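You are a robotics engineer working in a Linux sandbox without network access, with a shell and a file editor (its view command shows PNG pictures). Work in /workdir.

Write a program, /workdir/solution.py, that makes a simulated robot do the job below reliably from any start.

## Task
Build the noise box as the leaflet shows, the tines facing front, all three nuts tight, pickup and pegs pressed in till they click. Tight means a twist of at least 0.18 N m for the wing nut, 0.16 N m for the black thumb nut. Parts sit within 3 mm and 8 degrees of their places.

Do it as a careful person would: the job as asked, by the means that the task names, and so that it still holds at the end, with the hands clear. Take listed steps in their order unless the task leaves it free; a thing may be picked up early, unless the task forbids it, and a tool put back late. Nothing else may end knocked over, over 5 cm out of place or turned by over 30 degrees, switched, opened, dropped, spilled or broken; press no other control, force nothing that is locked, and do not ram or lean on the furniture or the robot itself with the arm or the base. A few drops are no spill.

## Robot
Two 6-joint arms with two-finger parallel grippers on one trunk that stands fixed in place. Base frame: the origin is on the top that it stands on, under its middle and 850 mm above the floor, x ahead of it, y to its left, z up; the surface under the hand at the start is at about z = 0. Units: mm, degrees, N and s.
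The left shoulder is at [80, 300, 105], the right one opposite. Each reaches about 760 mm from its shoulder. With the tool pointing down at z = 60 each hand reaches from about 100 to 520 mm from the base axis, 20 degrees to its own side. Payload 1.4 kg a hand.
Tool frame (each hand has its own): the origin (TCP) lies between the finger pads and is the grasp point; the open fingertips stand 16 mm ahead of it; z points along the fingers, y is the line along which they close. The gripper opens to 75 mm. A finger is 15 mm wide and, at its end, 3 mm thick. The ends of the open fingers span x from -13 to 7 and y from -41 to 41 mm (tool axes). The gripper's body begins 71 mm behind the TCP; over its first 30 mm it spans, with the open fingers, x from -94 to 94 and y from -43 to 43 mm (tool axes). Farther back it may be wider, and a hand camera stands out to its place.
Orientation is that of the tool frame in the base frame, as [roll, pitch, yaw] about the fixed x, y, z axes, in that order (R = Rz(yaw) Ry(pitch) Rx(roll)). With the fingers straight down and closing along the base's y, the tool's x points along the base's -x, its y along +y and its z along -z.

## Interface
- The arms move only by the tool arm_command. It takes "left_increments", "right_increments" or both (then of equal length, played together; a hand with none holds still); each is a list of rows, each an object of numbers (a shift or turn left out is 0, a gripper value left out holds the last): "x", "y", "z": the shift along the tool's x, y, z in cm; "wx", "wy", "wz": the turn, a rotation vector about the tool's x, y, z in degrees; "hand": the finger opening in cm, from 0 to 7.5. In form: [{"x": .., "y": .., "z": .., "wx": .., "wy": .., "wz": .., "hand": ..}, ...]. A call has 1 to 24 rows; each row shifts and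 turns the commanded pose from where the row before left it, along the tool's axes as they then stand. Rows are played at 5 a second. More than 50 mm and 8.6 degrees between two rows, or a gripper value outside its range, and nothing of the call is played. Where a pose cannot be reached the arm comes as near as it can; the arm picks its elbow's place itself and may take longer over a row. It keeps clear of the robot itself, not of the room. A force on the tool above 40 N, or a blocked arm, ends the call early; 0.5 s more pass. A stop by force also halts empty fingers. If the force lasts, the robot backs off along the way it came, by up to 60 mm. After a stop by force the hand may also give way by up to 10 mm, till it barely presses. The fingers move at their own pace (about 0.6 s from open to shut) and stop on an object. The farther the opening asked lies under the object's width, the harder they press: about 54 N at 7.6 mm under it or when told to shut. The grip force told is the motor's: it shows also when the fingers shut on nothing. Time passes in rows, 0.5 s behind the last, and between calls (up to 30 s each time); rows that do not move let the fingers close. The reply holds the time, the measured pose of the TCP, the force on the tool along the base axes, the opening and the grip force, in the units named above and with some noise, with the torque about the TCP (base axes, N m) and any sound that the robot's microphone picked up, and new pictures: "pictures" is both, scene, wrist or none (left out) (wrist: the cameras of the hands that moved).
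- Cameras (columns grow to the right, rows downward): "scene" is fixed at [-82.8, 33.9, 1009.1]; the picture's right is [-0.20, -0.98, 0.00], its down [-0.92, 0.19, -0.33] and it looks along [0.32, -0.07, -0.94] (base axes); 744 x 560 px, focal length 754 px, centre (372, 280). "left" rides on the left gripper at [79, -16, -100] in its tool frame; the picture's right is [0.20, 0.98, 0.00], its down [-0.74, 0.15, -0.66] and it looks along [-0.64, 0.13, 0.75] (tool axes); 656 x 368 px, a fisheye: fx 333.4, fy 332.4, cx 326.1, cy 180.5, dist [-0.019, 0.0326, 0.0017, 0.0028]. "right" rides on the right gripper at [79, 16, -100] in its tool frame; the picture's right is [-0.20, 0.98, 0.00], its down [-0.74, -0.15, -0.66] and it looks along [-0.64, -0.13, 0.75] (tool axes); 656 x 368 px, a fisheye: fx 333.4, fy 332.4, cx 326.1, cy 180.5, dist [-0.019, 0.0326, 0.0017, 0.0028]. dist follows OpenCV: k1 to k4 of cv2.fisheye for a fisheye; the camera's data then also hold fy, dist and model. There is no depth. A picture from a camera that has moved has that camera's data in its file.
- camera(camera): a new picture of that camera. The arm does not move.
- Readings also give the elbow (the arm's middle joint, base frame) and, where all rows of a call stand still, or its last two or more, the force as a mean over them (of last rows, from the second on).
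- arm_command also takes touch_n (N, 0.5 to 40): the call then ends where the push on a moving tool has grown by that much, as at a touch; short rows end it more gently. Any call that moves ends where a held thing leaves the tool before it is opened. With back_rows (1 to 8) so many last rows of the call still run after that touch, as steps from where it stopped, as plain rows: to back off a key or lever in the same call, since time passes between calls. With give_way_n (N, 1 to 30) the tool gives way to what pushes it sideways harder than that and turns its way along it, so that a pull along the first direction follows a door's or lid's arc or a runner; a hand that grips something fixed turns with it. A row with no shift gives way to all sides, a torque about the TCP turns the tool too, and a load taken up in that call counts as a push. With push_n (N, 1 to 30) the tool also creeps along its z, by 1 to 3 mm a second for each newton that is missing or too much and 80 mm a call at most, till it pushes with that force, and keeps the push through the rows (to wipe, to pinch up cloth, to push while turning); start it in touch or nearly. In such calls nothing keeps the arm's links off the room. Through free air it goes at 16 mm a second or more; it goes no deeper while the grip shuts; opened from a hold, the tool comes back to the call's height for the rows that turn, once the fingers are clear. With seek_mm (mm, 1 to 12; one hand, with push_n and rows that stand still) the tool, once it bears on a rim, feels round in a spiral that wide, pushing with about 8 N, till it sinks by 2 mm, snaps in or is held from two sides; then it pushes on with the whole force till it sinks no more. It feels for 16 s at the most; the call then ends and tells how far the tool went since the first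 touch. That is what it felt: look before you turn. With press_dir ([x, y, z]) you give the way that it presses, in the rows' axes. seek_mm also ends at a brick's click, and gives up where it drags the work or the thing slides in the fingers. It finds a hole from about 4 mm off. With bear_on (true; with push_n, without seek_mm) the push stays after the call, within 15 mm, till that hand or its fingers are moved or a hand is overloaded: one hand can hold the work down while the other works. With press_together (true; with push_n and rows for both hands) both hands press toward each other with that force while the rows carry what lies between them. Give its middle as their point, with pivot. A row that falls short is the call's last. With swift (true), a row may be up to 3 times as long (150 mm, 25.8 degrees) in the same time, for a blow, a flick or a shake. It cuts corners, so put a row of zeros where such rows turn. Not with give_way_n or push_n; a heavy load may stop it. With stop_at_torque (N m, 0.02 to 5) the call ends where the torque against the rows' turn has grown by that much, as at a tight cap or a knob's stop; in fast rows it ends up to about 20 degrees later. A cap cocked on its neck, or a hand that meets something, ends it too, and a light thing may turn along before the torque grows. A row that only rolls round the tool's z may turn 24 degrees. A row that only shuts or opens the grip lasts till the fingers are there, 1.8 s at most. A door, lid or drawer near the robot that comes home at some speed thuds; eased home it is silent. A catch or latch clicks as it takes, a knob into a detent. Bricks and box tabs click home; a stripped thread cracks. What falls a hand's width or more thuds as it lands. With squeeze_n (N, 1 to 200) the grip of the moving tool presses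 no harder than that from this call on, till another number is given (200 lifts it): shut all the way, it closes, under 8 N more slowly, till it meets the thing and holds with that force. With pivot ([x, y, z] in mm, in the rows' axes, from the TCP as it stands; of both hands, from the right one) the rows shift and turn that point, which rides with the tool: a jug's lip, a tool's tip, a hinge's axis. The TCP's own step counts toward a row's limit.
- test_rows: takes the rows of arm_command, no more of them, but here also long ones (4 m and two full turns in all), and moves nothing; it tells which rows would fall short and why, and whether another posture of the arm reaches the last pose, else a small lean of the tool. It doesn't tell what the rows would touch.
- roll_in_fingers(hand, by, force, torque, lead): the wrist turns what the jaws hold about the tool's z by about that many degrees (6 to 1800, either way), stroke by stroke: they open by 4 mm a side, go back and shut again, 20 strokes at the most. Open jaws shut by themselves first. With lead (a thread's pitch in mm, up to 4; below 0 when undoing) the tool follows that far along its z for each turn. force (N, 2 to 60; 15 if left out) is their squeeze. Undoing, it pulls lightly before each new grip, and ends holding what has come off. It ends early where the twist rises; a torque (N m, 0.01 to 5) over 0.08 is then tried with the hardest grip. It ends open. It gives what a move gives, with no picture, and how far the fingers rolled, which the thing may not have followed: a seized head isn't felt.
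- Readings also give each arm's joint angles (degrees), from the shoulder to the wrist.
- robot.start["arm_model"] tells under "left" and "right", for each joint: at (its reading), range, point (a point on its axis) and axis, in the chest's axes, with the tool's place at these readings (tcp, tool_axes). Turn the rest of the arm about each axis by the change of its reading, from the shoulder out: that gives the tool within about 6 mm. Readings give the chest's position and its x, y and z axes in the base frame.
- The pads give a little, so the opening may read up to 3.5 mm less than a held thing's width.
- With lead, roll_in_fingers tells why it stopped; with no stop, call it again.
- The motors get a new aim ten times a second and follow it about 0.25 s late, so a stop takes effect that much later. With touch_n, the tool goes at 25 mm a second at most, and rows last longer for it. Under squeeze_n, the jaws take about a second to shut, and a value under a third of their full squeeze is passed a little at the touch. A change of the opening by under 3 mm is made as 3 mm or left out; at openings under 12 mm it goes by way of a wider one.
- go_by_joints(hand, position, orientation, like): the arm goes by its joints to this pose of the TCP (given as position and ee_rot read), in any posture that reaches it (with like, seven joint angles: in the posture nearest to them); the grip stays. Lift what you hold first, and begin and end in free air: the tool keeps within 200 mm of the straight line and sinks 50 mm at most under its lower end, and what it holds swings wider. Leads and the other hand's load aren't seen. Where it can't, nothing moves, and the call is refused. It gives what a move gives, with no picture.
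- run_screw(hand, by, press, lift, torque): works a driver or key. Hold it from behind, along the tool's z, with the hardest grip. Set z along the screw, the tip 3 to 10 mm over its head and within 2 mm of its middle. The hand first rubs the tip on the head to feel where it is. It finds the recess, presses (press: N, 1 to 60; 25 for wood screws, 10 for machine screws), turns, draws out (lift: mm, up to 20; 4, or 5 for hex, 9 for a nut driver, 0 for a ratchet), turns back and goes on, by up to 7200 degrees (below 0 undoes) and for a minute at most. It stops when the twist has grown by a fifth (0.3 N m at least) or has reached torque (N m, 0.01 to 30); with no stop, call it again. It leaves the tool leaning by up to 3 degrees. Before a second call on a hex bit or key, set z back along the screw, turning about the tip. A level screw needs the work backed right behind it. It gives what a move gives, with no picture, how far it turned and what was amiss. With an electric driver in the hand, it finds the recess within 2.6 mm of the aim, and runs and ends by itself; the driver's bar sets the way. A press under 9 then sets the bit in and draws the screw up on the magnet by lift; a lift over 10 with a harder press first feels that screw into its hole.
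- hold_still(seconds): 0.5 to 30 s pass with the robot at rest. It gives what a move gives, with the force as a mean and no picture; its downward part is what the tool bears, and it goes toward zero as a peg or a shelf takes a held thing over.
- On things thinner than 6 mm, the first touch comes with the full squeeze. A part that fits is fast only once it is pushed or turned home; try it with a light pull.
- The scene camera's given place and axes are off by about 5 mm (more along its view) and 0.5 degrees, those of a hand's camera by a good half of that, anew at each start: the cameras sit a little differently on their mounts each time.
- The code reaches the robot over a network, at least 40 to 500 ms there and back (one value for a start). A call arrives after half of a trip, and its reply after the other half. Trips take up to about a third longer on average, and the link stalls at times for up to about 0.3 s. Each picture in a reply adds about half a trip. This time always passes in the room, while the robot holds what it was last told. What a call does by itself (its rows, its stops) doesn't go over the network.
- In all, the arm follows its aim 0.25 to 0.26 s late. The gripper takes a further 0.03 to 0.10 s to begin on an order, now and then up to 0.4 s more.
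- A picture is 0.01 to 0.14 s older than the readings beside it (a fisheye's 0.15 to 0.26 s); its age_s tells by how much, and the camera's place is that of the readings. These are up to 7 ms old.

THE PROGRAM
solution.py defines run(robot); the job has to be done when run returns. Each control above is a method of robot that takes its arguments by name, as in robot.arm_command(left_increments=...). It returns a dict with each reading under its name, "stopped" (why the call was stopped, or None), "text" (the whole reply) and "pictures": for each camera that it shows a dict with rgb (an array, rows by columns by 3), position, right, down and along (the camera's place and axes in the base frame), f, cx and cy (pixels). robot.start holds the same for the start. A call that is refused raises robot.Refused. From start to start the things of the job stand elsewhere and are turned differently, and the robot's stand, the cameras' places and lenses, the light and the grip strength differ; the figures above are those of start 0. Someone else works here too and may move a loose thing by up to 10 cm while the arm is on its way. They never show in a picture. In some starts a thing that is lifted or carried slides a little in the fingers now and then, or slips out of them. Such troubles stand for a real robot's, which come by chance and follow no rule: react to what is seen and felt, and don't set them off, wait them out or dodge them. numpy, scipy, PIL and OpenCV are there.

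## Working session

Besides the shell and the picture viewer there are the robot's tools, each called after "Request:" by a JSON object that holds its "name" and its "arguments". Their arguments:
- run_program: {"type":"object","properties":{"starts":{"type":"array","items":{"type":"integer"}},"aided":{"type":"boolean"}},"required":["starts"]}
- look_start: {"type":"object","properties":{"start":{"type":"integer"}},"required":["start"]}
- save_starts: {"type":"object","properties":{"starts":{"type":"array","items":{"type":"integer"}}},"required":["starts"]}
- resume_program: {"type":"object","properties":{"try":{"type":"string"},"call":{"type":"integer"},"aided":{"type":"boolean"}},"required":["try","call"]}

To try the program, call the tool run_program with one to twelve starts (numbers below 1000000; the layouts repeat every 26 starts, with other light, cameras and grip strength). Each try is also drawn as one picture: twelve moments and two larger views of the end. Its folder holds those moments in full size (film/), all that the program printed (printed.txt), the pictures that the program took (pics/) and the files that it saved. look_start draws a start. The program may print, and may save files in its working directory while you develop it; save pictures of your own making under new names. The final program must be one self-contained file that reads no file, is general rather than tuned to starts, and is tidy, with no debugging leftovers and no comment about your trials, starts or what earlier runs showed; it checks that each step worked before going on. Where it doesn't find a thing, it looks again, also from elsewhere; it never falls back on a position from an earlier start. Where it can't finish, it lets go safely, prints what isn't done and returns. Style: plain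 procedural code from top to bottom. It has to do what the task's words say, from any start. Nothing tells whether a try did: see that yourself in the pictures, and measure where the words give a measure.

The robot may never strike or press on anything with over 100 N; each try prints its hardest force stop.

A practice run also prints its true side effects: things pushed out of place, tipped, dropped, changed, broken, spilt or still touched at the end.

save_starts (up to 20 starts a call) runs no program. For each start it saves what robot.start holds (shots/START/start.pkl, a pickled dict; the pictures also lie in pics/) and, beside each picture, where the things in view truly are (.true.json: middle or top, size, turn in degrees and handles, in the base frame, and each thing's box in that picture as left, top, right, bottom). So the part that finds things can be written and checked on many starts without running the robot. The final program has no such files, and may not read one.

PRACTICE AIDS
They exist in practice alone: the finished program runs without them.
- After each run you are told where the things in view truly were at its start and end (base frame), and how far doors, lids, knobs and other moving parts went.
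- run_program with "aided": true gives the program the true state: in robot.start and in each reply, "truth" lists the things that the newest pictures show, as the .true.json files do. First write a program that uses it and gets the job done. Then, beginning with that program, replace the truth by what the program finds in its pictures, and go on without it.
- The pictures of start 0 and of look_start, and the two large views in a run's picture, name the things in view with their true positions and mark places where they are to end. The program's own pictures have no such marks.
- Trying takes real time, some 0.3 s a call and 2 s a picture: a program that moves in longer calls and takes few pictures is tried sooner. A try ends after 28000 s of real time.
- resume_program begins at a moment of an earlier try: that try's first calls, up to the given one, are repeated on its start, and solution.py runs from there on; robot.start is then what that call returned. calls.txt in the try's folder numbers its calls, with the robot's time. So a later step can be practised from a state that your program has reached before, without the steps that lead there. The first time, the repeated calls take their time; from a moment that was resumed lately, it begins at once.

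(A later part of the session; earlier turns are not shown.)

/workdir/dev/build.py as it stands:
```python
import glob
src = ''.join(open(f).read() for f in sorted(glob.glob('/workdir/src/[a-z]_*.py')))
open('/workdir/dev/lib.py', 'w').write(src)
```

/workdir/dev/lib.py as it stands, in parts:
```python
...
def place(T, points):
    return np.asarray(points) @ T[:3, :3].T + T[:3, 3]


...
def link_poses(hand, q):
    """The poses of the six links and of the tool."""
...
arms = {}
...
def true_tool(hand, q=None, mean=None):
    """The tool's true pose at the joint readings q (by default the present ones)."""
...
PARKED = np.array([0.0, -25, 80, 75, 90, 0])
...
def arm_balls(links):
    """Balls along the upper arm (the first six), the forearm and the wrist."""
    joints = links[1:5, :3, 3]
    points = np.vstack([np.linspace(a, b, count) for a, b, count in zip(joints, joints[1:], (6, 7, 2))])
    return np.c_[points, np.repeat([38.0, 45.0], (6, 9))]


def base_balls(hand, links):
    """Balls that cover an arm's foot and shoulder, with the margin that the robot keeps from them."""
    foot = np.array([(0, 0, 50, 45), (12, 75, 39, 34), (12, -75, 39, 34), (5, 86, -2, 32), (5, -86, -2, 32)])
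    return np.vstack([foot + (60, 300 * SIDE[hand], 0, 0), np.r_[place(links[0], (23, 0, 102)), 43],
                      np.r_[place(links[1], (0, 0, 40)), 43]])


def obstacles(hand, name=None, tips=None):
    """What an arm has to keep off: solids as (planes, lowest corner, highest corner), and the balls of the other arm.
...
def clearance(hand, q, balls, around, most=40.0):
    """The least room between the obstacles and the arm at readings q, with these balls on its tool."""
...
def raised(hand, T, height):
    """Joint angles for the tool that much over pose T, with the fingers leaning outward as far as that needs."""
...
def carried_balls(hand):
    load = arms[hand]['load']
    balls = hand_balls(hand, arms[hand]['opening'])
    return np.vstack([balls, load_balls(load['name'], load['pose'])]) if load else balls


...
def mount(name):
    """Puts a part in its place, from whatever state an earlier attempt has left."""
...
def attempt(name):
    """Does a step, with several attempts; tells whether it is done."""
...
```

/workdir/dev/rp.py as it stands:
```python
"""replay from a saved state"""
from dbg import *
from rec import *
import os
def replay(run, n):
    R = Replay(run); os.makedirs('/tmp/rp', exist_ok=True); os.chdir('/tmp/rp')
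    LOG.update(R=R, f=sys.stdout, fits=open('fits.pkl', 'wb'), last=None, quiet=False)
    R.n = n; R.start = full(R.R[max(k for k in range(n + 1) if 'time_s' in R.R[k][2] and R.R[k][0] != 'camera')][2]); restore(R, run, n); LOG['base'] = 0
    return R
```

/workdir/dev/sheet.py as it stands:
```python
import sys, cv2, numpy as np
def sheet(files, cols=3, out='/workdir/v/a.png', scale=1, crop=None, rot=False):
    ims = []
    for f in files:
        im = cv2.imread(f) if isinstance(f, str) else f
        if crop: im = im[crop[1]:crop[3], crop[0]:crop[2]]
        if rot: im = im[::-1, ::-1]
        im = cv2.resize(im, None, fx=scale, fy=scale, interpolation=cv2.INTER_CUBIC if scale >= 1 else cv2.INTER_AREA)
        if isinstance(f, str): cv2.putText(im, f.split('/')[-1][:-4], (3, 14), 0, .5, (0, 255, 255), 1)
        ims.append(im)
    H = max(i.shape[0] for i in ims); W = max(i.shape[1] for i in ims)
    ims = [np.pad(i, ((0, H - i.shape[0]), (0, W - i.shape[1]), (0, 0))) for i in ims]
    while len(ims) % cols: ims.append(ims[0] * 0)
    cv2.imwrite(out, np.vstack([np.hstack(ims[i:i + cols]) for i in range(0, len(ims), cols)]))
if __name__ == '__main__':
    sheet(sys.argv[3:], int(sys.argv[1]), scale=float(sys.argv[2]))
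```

View /workdir/v/a.png

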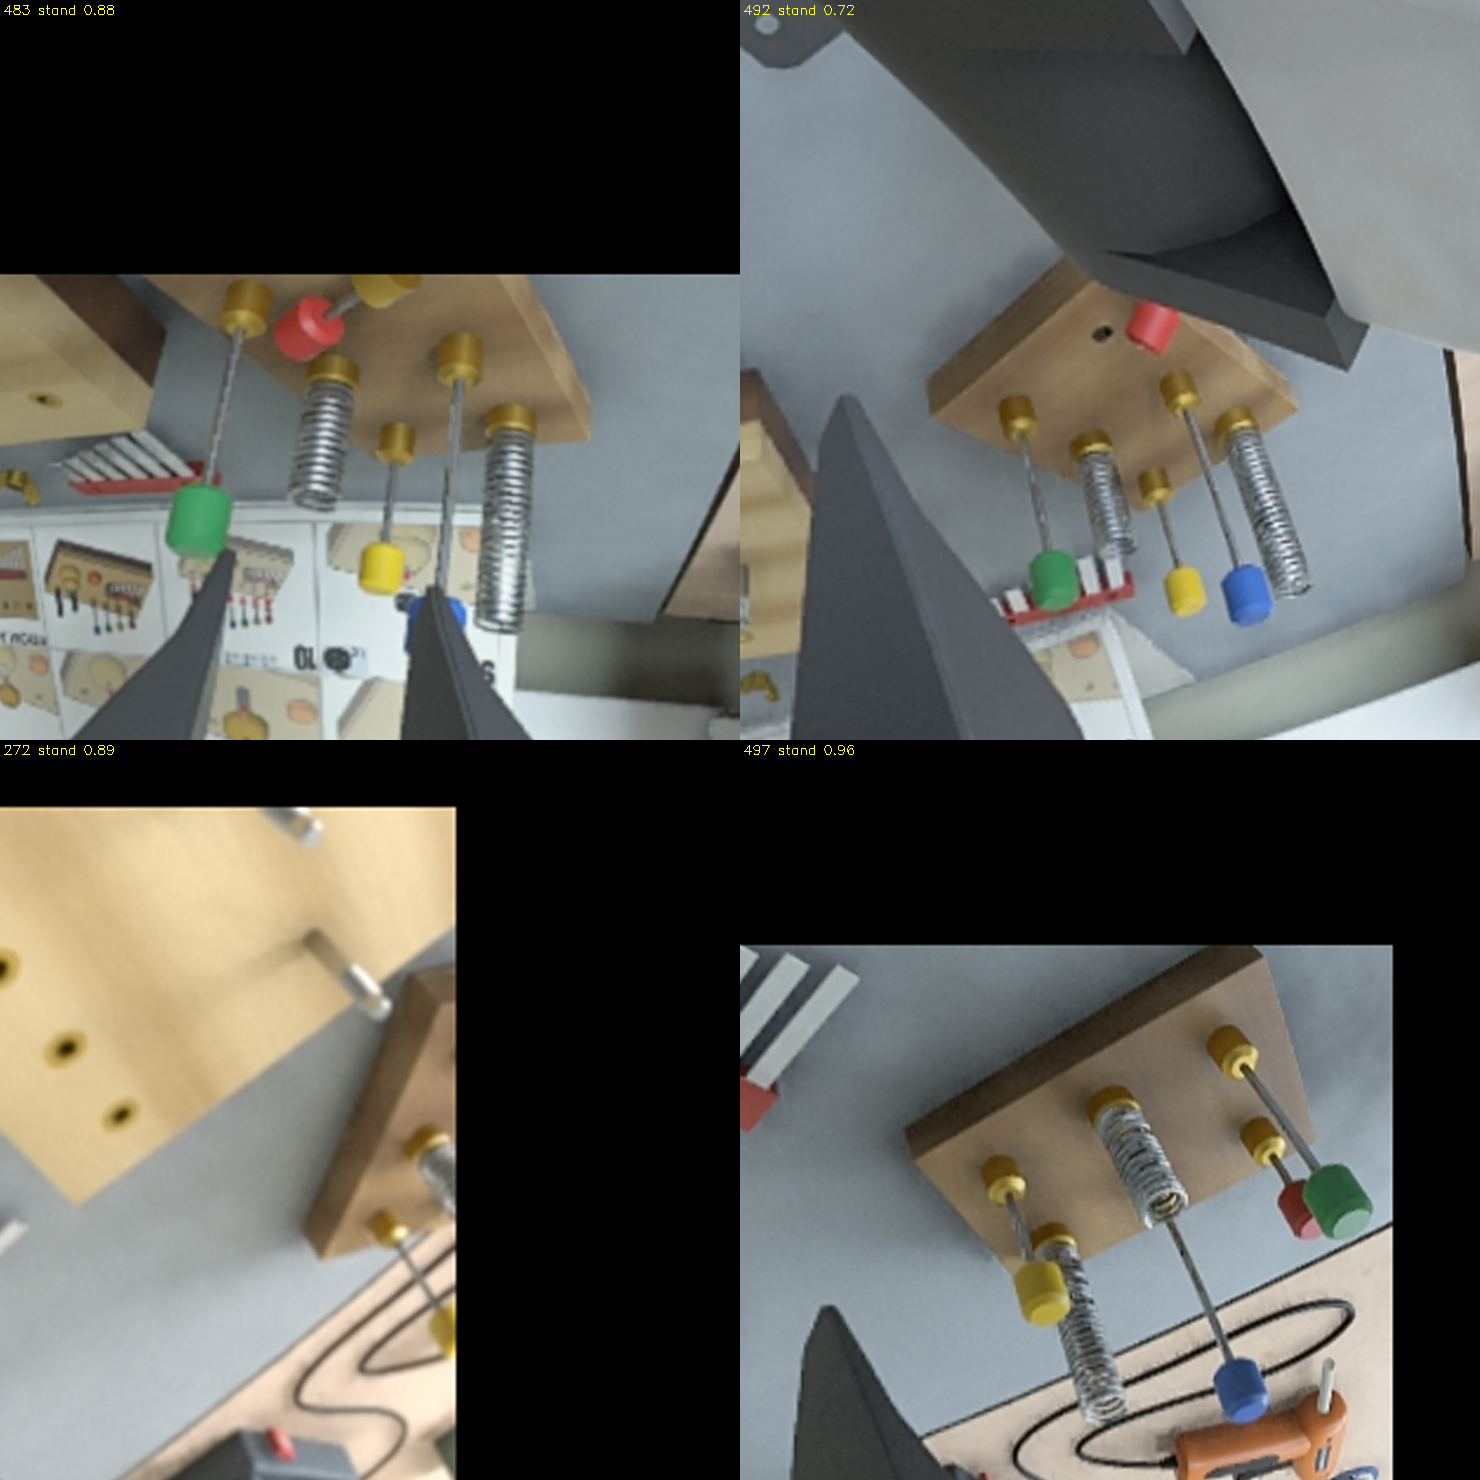

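```bash
cd /workdir/dev && python3 build.py && cat > r4.py <<'E'
from rp import *
import sys
run, n, name = sys.argv[1], int(sys.argv[2]), sys.argv[3]
R = replay(run, n)
r0 = lib.route
def route_(hand, goal):
    out = r0(hand, goal)
    if out is None:
        start, balls, around = arms[hand]['q'], carried_balls(hand), obstacles(hand)
        print('NO ROUTE', start, goal, clearance(hand, start, balls, around), clearance(hand, goal, balls, around))
        for q in (start, goal):
            for h in (35, 80, 140):
                e = raised(hand, true_tool(hand, q), h)
                print(h, e, [round(clearance(hand, x, balls, around), 1) for x in np.linspace(q, e, 7)])
            e = np.r_[q[0], PARKED[1:5], q[5]]; print('in', [round(clearance(hand, x, balls, around), 1) for x in np.linspace(q, e, 12)])
    return out
lib.route = route_
t0 = lib.travel
def travel_(hand, goal, *a):
    if goal is None: print('NO GOAL')
    return t0(hand, goal, *a)
lib.travel = travel_
try: lib.mount(name)
except BaseException as e: print('END', repr(e))
E
python3 r4.py 024_start6 59 'large bell'; grep -n "TROUBLE\|STATE\|PLAN\|STOP" ../runs/024_start17/log.txt | cut -c1-150 | head -30
```

```text
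NO GOAL
END RuntimeError('the large bell did not get to its place')
25:[37 83s] STATE 37 before black sleeve
26:[37 83s] PLAN black sleeve ('right', 'tilt 32', -60)
28:[40 91s] TROUBLE there is no way to the black sleeve
30:[45 102s] PLAN black sleeve ('left', 'tilt 32', -210)
32:[49 113s] TROUBLE there is no way to the black sleeve
34:[56 126s] PLAN black sleeve ('right', 'tilt 32', -60)
38:[59 134s] PLAN black sleeve ('right', 'tilt 16', 285)
58:[76 171s] TROUBLE the black sleeve is not seen in the fingers
77:[92 196s] TROUBLE the black sleeve is not seen in the fingers
83:[103 229s] PLAN black sleeve ('right', 'tilt 16', -45)
115:[128 282s] TROUBLE the black sleeve is not seen in the fingers
133:[145 311s] STATE 145 before large bell
134:[145 311s] PLAN large bell ('right', 'tilt 0', -180)
149:[161 342s] TROUBLE the large bell did not get to its place
153:[165 347s] TROUBLE the large bell did not get to its place
159:[177 374s] PLAN large bell ('right', 'tilt 0', 105)
176:[192 400s] STOP stopped in row 5 (right hand): the held thing left the tool; the commanded pose is now the
178:[193 401s] TROUBLE the large bell did not get to its place
198:[220 462s] PLAN large bell ('right', 'tilt 0', -90)
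227:[251 528s] STATE 251 before white sleeve
228:[251 528s] PLAN white sleeve ('right', 'tilt 8', -105)
286:[320 706s] TROUBLE the white sleeve is not found
350:[398 901s] TROUBLE the white sleeve is not found
413:[471 1081s] TROUBLE the white sleeve is not found
478:[547 1278s] TROUBLE the white sleeve is not found
543:[623 1473s] TROUBLE the white sleeve is not found
606:[696 1654s] TROUBLE the white sleeve is not found
669:[770 1836s] TROUBLE the white sleeve is not found
734:[846 2028s] TROUBLE the white sleeve is not found
```

```bash
cd /workdir && sed -n 44,82p runs/024_start17/log.txt | grep -v "see box" | cut -c1-150; grep -n "load" runs/024_start25/log.txt | head -12 | cut -c1-150; python3 dev/show.py 024_start17 4 380 68 68r 76 76r 92 92r 128 128r
```

```text
[64 146s]   see black sleeve True 0.88/1.41 65 [-0.1 0.2 0.6 -0.1 -0.0 0.0]
[65 150s]  glide True [0.2 0.8 1.7 0.4 -0.4 0.3]
[66 150s]   see black sleeve True 0.85/1.36 69 [-0.2 0.3 0.6 -0.1 -0.0 0.0]
[67 152s]  settle True 1 [0.1 0.4 -0.6 0.2 -0.4 0.1]
[68 152s]   see black sleeve True 0.88/1.38 71 [-0.5 -0.2 0.5 -0.1 -0.0 -0.0]
[71 157s]  glide True [-2.1 -0.8 -0.8 -0.2 0.6 -0.0]
[72 157s]   load True 0.80/1.27 48 [0.2 -0.0 -0.0 -0.0 -0.1 -0.0] rel [15.6 129.2 -17.8 -1.0 -0.1 -179.5] open 13.4 F [-0.6 0.6 0.8]
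[75 171s]  travel right True [169.9 -102.8 151.9]
[76 171s]   load False 0.56/1.28 23 [0.3 -0.0 -1.0 0.4 -0.9 -0.1] rel [2.5 1.1 76.0 0.4 -1.0 -0.2] open 13.4 F [0.9 -0.1 0.4]
[76 171s] TROUBLE the black sleeve is not seen in the fingers
[79 175s]  glide True [-0.1 -1.4 0.0 -0.4 0.1 0.0]
[80 175s]   load True 0.69/0.93 41 [-0.0 0.0 -0.1 -0.1 0.1 0.0] rel [2.6 -0.2 80.8 -0.1 -0.9 -0.2] open 13.4 F [-0.2 0.0 0.1]
[81 178s]  travel right True [169.0 -104.9 152.5]
[82 178s]   load True 0.71/0.95 42 [0.0 -0.0 -0.0 -0.0 0.1 0.0] rel [-0.5 1.1 78.4 0.2 0.3 -0.2] open 13.4 F [0.6 0.9 -0.1]
[84 183s]  settle True 2 [0.3 -0.1 -0.8 -0.2 -0.3 0.2]
[85 183s]   load True 0.80/0.95 47 [-0.0 -0.0 -0.0 -0.0 -0.0 0.0] rel [0.8 0.5 72.3 -2.0 -0.1 -0.1] open 13.4 F [-0.1 0.5 -1.5]
[87 188s]  settle True 2 [0.1 0.1 -0.1 0.1 -0.2 0.2]
[88 188s]   load True 0.83/1.02 49 [-0.0 0.0 -0.0 -0.0 0.1 0.0] rel [0.1 0.4 71.9 -1.8 0.1 -0.2] open 13.4 F [0.1 0.1 -0.1]
[89 191s]  dip 14.9 True
[90 191s]   load True 0.76/0.81 45 [-0.0 -0.0 -0.0 -0.0 -0.1 -0.0] rel [-0.6 0.3 55.7 3.2 0.0 -0.5] open 13.4 F [-1.0 -1.5 0.2]
[91 196s]  glide True [-0.9 -0.8 -3.6 -0.3 -0.0 0.4]
[92 196s]   load False 0.63/0.75 27 [0.0 0.0 -0.0 0.0 0.0 0.0] rel [-0.5 0.5 0.3 -0.1 -0.0 -0.5] open 13.4 F [-1.2 0.2 2.3]
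[92 196s] TROUBLE the black sleeve is not seen in the fingers
[95 203s]  glide True [0.7 -1.9 -1.6 -0.7 0.1 -0.2]
[98 215s]  travel right True [152.1 -234.8 56.7]
[99 218s]  glide True [2.6 -0.1 0.3 0.1 -1.0 -0.3]
[100 220s]  settle True 1 [-0.8 0.2 -0.5 -0.4 0.2 0.4]
[103 229s]  travel right True [296.9 -293.7 371.1]
48:[48 104s]   load True 0.89/1.79 48 [-0.2 -0.2 -0.0 0.2 0.4 -0.0] rel [-67.0 -46.9 -18.3 0.2 0.1 -63.8] open 13.4 F [-0.6 -0.3 -0.7]
51:[50 111s]   load True 0.89/1.37 48 [-0.0 -0.0 -0.0 -0.0 0.0 -0.0] rel [-0.3 -0.2 78.5 0.0 0.1 -0.5] open 13.4 F [-1.2 -0.8 -0.7]
54:[53 115s]   load True 0.94/1.35 50 [-0.0 0.0 -0.0 -0.0 -0.0 -0.0] rel [-1.0 0.6 73.4 -0.8 -1.5 -1.2] open 13.4 F [1.3 0.7 -0.1]
57:[55 117s]   load True 0.81/1.25 44 [-0.0 0.0 -0.0 -0.1 -0.1 -0.0] rel [-0.0 0.5 70.3 -0.4 -1.2 -0.3] open 13.4 F [-0.8 -0.1 -1.8]
60:[57 120s]   load True 0.74/1.16 40 [0.0 0.0 -0.0 -0.1 -0.0 -0.0] rel [0.4 0.4 58.5 0.9 1.9 -0.3] open 13.4 F [-1.1 -0.6 -0.5]
63:[59 125s]   load False 0.63/0.84 24 [0.0 -0.0 -0.0 -0.1 -0.1 0.0] rel [-0.4 0.3 -0.6 0.2 0.2 -0.3] open 13.4 F [-0.1 -0.1 2.3]
67:[62 127s]   load True 0.68/0.96 25 [0.1 -0.0 -0.0 0.1 -0.2 0.0] rel [-0.4 0.3 -0.4 0.3 0.0 -0.3] open 13.4 F [0.8 0.4 -0.1]
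72:[64 132s]   load True 0.77/1.24 41 [-0.3 0.4 -0.2 2.4 1.4 -0.0] rel [1.7 -34.0 71.6 0.4 3.8 0.1] open 13.5 F [8.9 -4.9 1.4]
```

View /workdir/v/a.png

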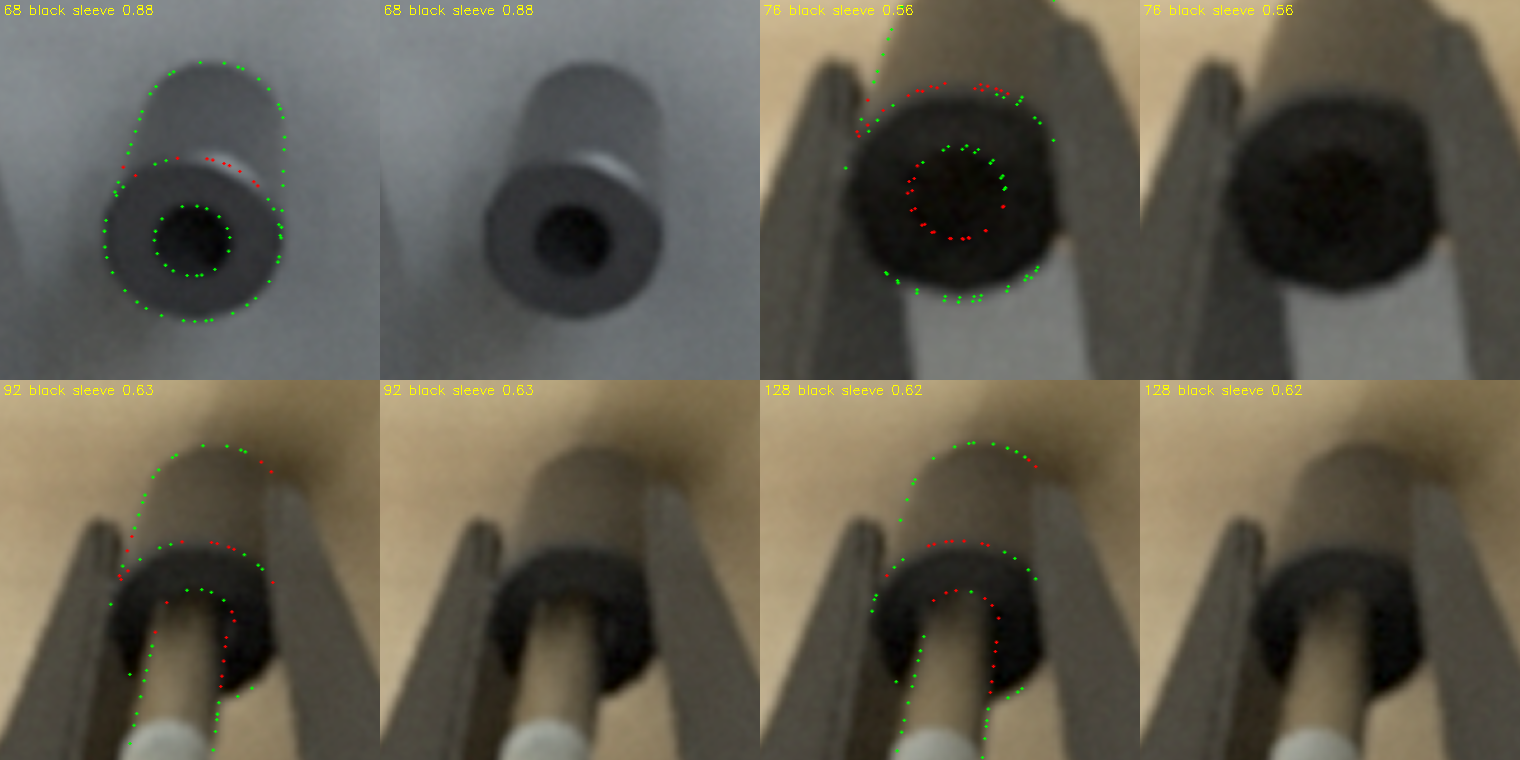

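```bash
cd /workdir/dev && cat > r5.py <<'E'
from rp import *
import sys
run, n, name = sys.argv[1], int(sys.argv[2]), sys.argv[3]
R = replay(run, n)
r0 = lib.route
def own(hand,q,balls):
    links=link_poses(hand,q); A=np.c_[place(links[6], balls[:, :3]), balls[:, 3]]; B=np.vstack([arm_balls(links)[:6], base_balls(hand, links)])
    D=cdist(A[:,:3],B[:,:3])-A[:,3:]-B[:,3]; return round(D.min(),1), int(np.unravel_index(D.argmin(),D.shape)[1])
def route_(hand, goal):
    out = r0(hand, goal)
    start, balls, around = arms[hand]['q'], carried_balls(hand), obstacles(hand)
    print('ROUTE', R.n, hand, start, goal, clearance(hand, start, balls, around), clearance(hand, goal, balls, around), own(hand,goal,balls))
    for a,b in zip([start]+out,out): print('   ',b,[(round(clearance(hand, x, balls, around), 1),own(hand,x,balls)) for x in np.linspace(a, b, 8)])
    return out
lib.route = route_
try: lib.attempt(name)
except BaseException as e: print('END', repr(e))
for k in range(n,n+25):
    t=R.R[k][2].get('text','')
    if 'reach' in t: print(k,[l for l in t.split('\n') if 'reach' in l], R.R[k][2]['right_joint angles'], R.R[k][2]['left_joint angles'])
E
python3 r5.py 024_start17 37 'black sleeve' | sed 's/np.float64//g' | cut -c1-330 | head -40
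```

```text
ROUTE 38 right [  0.11 -25.66  79.55  75.41  90.07   0.51] [  1.71  -6.9  132.28  84.89  73.68  17.75] 40.0 -9.380223536540328 ((-9.4), 11)
    [  1.71  -6.9  132.28  84.89  73.68  17.75] [(40.0, ((117.7), 4)), (40.0, ((104.0), 3)), (40.0, ((89.3), 3)), (40.0, ((76.0), 3)), (40.0, ((64.5), 3)), (40.0, ((53.0), 2)), ((21.7), ((21.7), 11)), ((-9.4), ((-9.4), 11))]
black sleeve: there is no way to the black sleeve
ROUTE 44 right [-12.69 -33.71 129.97  83.07  61.1    0.38] [  0. -25.  80.  75.  90.   0.] 17.484413394428074 40.0 ((118.3), 4)
    [  0. -25.  80.  75.  90.   0.] [((17.5), ((17.5), 2)), ((29.2), ((29.2), 2)), (40.0, ((43.6), 2)), (40.0, ((58.7), 3)), (40.0, ((73.0), 3)), (40.0, ((88.1), 3)), (40.0, ((103.7), 3)), (40.0, ((118.3), 4))]
ROUTE 46 left [ -0.31 -25.68  80.39  74.88  90.78  -0.4 ] [ 79.67  48.29  45.07  60.41  63.67 -53.48] 40.0 28.35695626987426 ((195.5), 5)
    [ 79.67  48.29  45.07  60.41  63.67 -53.48] [(40.0, ((118.2), 4)), (40.0, ((127.6), 4)), (40.0, ((140.5), 5)), (40.0, ((151.3), 5)), (40.0, ((164.6), 5)), (40.0, ((180.0), 5)), (40.0, ((193.4), 5)), ((28.4), ((195.5), 5))]
black sleeve: there is no way to the black sleeve
ROUTE 53 left [ 78.62  47.63  37.28  65.44  63.99 -53.17] [  0. -25.  80.  75.  90.   0.] 28.463332994084638 40.0 ((118.3), 4)
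    [  0. -25.  80.  75.  90.   0.] [((28.5), ((191.0), 5)), ((37.6), ((185.1), 5)), (40.0, ((170.1), 5)), (40.0, ((156.5), 5)), (40.0, ((145.1), 5)), (40.0, ((136.3), 5)), (40.0, ((126.3), 4)), (40.0, ((118.3), 4))]
ROUTE 57 right [ -0.17 -24.8   79.97  74.99  89.98  -0.92] [  1.98  -6.9  132.28  84.89  73.73  17.74] 40.0 8.315610759512523 ((8.3), 11)
    [  1.98  -6.9  132.28  84.89  73.73  17.74] [(40.0, ((118.0), 4)), (40.0, ((103.4), 3)), (40.0, ((88.6), 3)), (40.0, ((75.2), 3)), (40.0, ((63.6), 3)), (40.0, ((52.0), 2)), ((34.0), ((34.0), 11)), ((8.3), ((8.3), 11))]
ROUTE 60 right [  1.71  -6.42 132.28  85.13  73.61  17.71] [ 15.29  -9.33 128.2   82.94  82.52  20.59] 8.118862230400048 15.493918827990477 ((15.5), 11)
    [ 15.29  -9.33 128.2   82.94  82.52  20.59] [((8.1), ((8.1), 11)), ((8.1), ((8.1), 11)), ((8.4), ((8.4), 11)), ((9.1), ((9.1), 11)), ((10.1), ((10.1), 11)), ((11.6), ((11.6), 11)), ((13.4), ((13.4), 11)), ((15.5), ((15.5), 11))]
ROUTE 72 right [ 15.53  -6.91 132.98  75.57  82.52  20.7 ] [ 78.97 -17.4  117.89  83.14 103.67 -94.89] 22.862508153776837 12.364940003989972 ((91.6), 12)
    [ 15.53 -25.    80.    75.    90.    20.7 ] [((22.9), ((22.9), 7)), ((37.2), ((52.4), 2)), (40.0, ((68.6), 2)), (40.0, ((86.0), 2)), (40.0, ((103.8), 3)), (40.0, ((116.6), 3)), (40.0, ((129.7), 3)), (40.0, ((138.2), 4))]
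    [ 78.97 -17.4  117.89  83.14 103.67 -94.89] [(40.0, ((138.2), 4)), (40.0, ((109.3), 3)), ((34.3), ((92.0), 3)), ((27.2), ((95.0), 3)), ((22.5), ((114.0), 3)), ((20.2), ((128.6), 2)), ((20.2), ((119.0), 2)), ((12.4), ((91.6), 12))]
black sleeve: the black sleeve is not seen in the fingers
ROUTE 80 right [ 78.71 -17.   116.6   83.79 103.17 -94.89] [ 78.76 -17.12 117.43  83.   104.06 -95.1 ] 13.732086182370583 12.375614864792562 ((93.5), 12)
    [ 78.76 -17.12 117.43  83.   104.06 -95.1 ] [((13.7), ((95.4), 12)), ((13.5), ((95.1), 12)), ((13.3), ((94.8), 12)), ((13.1), ((94.6), 12)), ((12.9), ((94.3), 12)), ((12.8), ((94.0), 12)), ((12.6), ((93.7), 12)), ((12.4), ((93.5), 12))]
black sleeve: the black sleeve is not seen in the fingers
ROUTE 95 right [ 78.38 -17.09 116.6   83.3  103.68 -95.  ] [ 15.58  -6.67 133.26  75.59  82.49  20.75] 15.606568672899757 20.986796149594447 ((21.0), 7)
    [ 15.58 -25.    80.    75.    90.    20.75] [((15.6), ((96.2), 12)), ((21.5), ((121.7), 2)), ((21.3), ((130.9), 2)), ((23.4), ((115.1), 3)), ((27.8), ((95.8), 3)), ((34.7), ((92.6), 3)), (40.0, ((109.6), 3)), (40.0, ((138.3), 4))]
    [ 15.58  -6.67 133.26  75.59  82.49  20.75] [(40.0, ((138.3), 4)), (40.0, ((129.7), 3)), (40.0, ((116.5), 3)), (40.0, ((103.7), 3)), (40.0, ((85.8), 2)), (40.0, ((68.2), 2)), ((38.3), ((52.0), 2)), ((21.0), ((21.0), 7))]
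ROUTE 102 right [ 14.9   -8.7  129.1   81.01  82.28  20.6 ] [  0. -25.  80.  75.  90.   0.] 22.712977296291058 40.0 ((118.3), 4)
    [  0. -25.  80.  75.  90.   0.] [((22.7), ((22.7), 11)), (40.0, ((48.1), 2)), (40.0, ((58.7), 2)), (40.0, ((71.5), 2)), (40.0, ((82.9), 3)), (40.0, ((94.1), 3)), (40.0, ((106.4), 3)), (40.0, ((118.3), 4))]
ROUTE 104 right [ -0.41 -25.61  79.5   75.11  89.81  -0.31] [  2.66 -14.9  132.2   82.28  78.48  37.66] 40.0 23.433797935394722 ((23.4), 11)
    [  2.66 -14.9  132.2   82.28  78.48  37.66] [(40.0, ((118.3), 4)), (40.0, ((107.5), 3)), (40.0, ((97.5), 3)), (40.0, ((90.3), 3)), (40.0, ((85.1), 2)), (40.0, ((79.5), 2)), (40.0, ((49.1), 11)), ((23.4), ((23.4), 11))]
ROUTE 114 right [  2.89 -12.81 137.35  74.69  78.4   37.89] [ 78.56 -17.19 117.5   83.06 103.72 -95.42] 23.256155184257096 12.293805914389457 ((93.0), 12)
    [  2.89 -25.    80.    75.    90.    37.89] [((23.3), ((23.3), 11)), (40.0, ((56.8), 11)), (40.0, ((92.1), 11)), (40.0, ((118.7), 2)), (40.0, ((132.2), 3)), (40.0, ((145.8), 3)), (40.0, ((154.7), 4)), (40.0, ((162.0), 4))]
    [ 78.56 -17.19 117.5   83.06 103.72 -95.42] [(40.0, ((162.0), 4)), (40.0, ((127.3), 3)), (40.0, ((93.4), 3)), ((35.2), ((84.0), 3)), ((27.7), ((100.4), 3)), ((23.2), ((128.4), 2)), ((21.8), ((119.0), 2)), ((12.3), ((93.0), 12))]
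black sleeve: the black sleeve is not seen in the fingers
ROUTE 132 right [ 78.27 -16.98 116.93  82.93 103.72 -95.  ] [ 78.41 -17.17 117.39  82.93 103.85 -95.44] 13.298244057215875 12.298004000002782 ((93.6), 12)
    [ 78.41 -17.17 117.39  82.93 103.85 -95.44] [((13.3), ((95.6), 12)), ((13.1), ((95.3), 12)), ((13.0), ((95.1), 12)), ((12.9), ((94.8), 12)), ((12.7), ((94.5), 12)), ((12.6), ((94.2), 12)), ((12.4), ((93.9), 12)), ((12.3), ((93.6), 12))]
39 ["right hand out of reach, approached as far as the arm can: row 13 (row 13: the arm would meet the robot's body; short by 17.0 mm and 5.0 degrees)"] [1.3, -8.3, 0.0, 127.7, 84.1, 75.2, 16.2] [-0.2, -25.7, 0.0, 80.5, 74.9, 90.7, -0.3]
48 ['left hand out of reach, approached as far as the arm can: row 9 (row 9: the arm would meet the other arm; short by 14.0 mm and 2.0 degrees)'] [-0.3, -24.8, 0.0, 80.0, 75.0, 89.9, -0.9] [78.8, 46.7, 0.0, 46.2, 60.0, 64.0, -52.9]
52 ['left hand out of reach, approached as far as the arm can: row 4 (row 4: the arm would meet the other arm; short by 16.0 mm and 2.0 degrees)'] [-0.3, -24.8, 0.0, 80.0, 75.0, 89.9, -0.9] [78.6, 47.7, 0.0, 37.9, 65.1, 64.0, -53.2]
```

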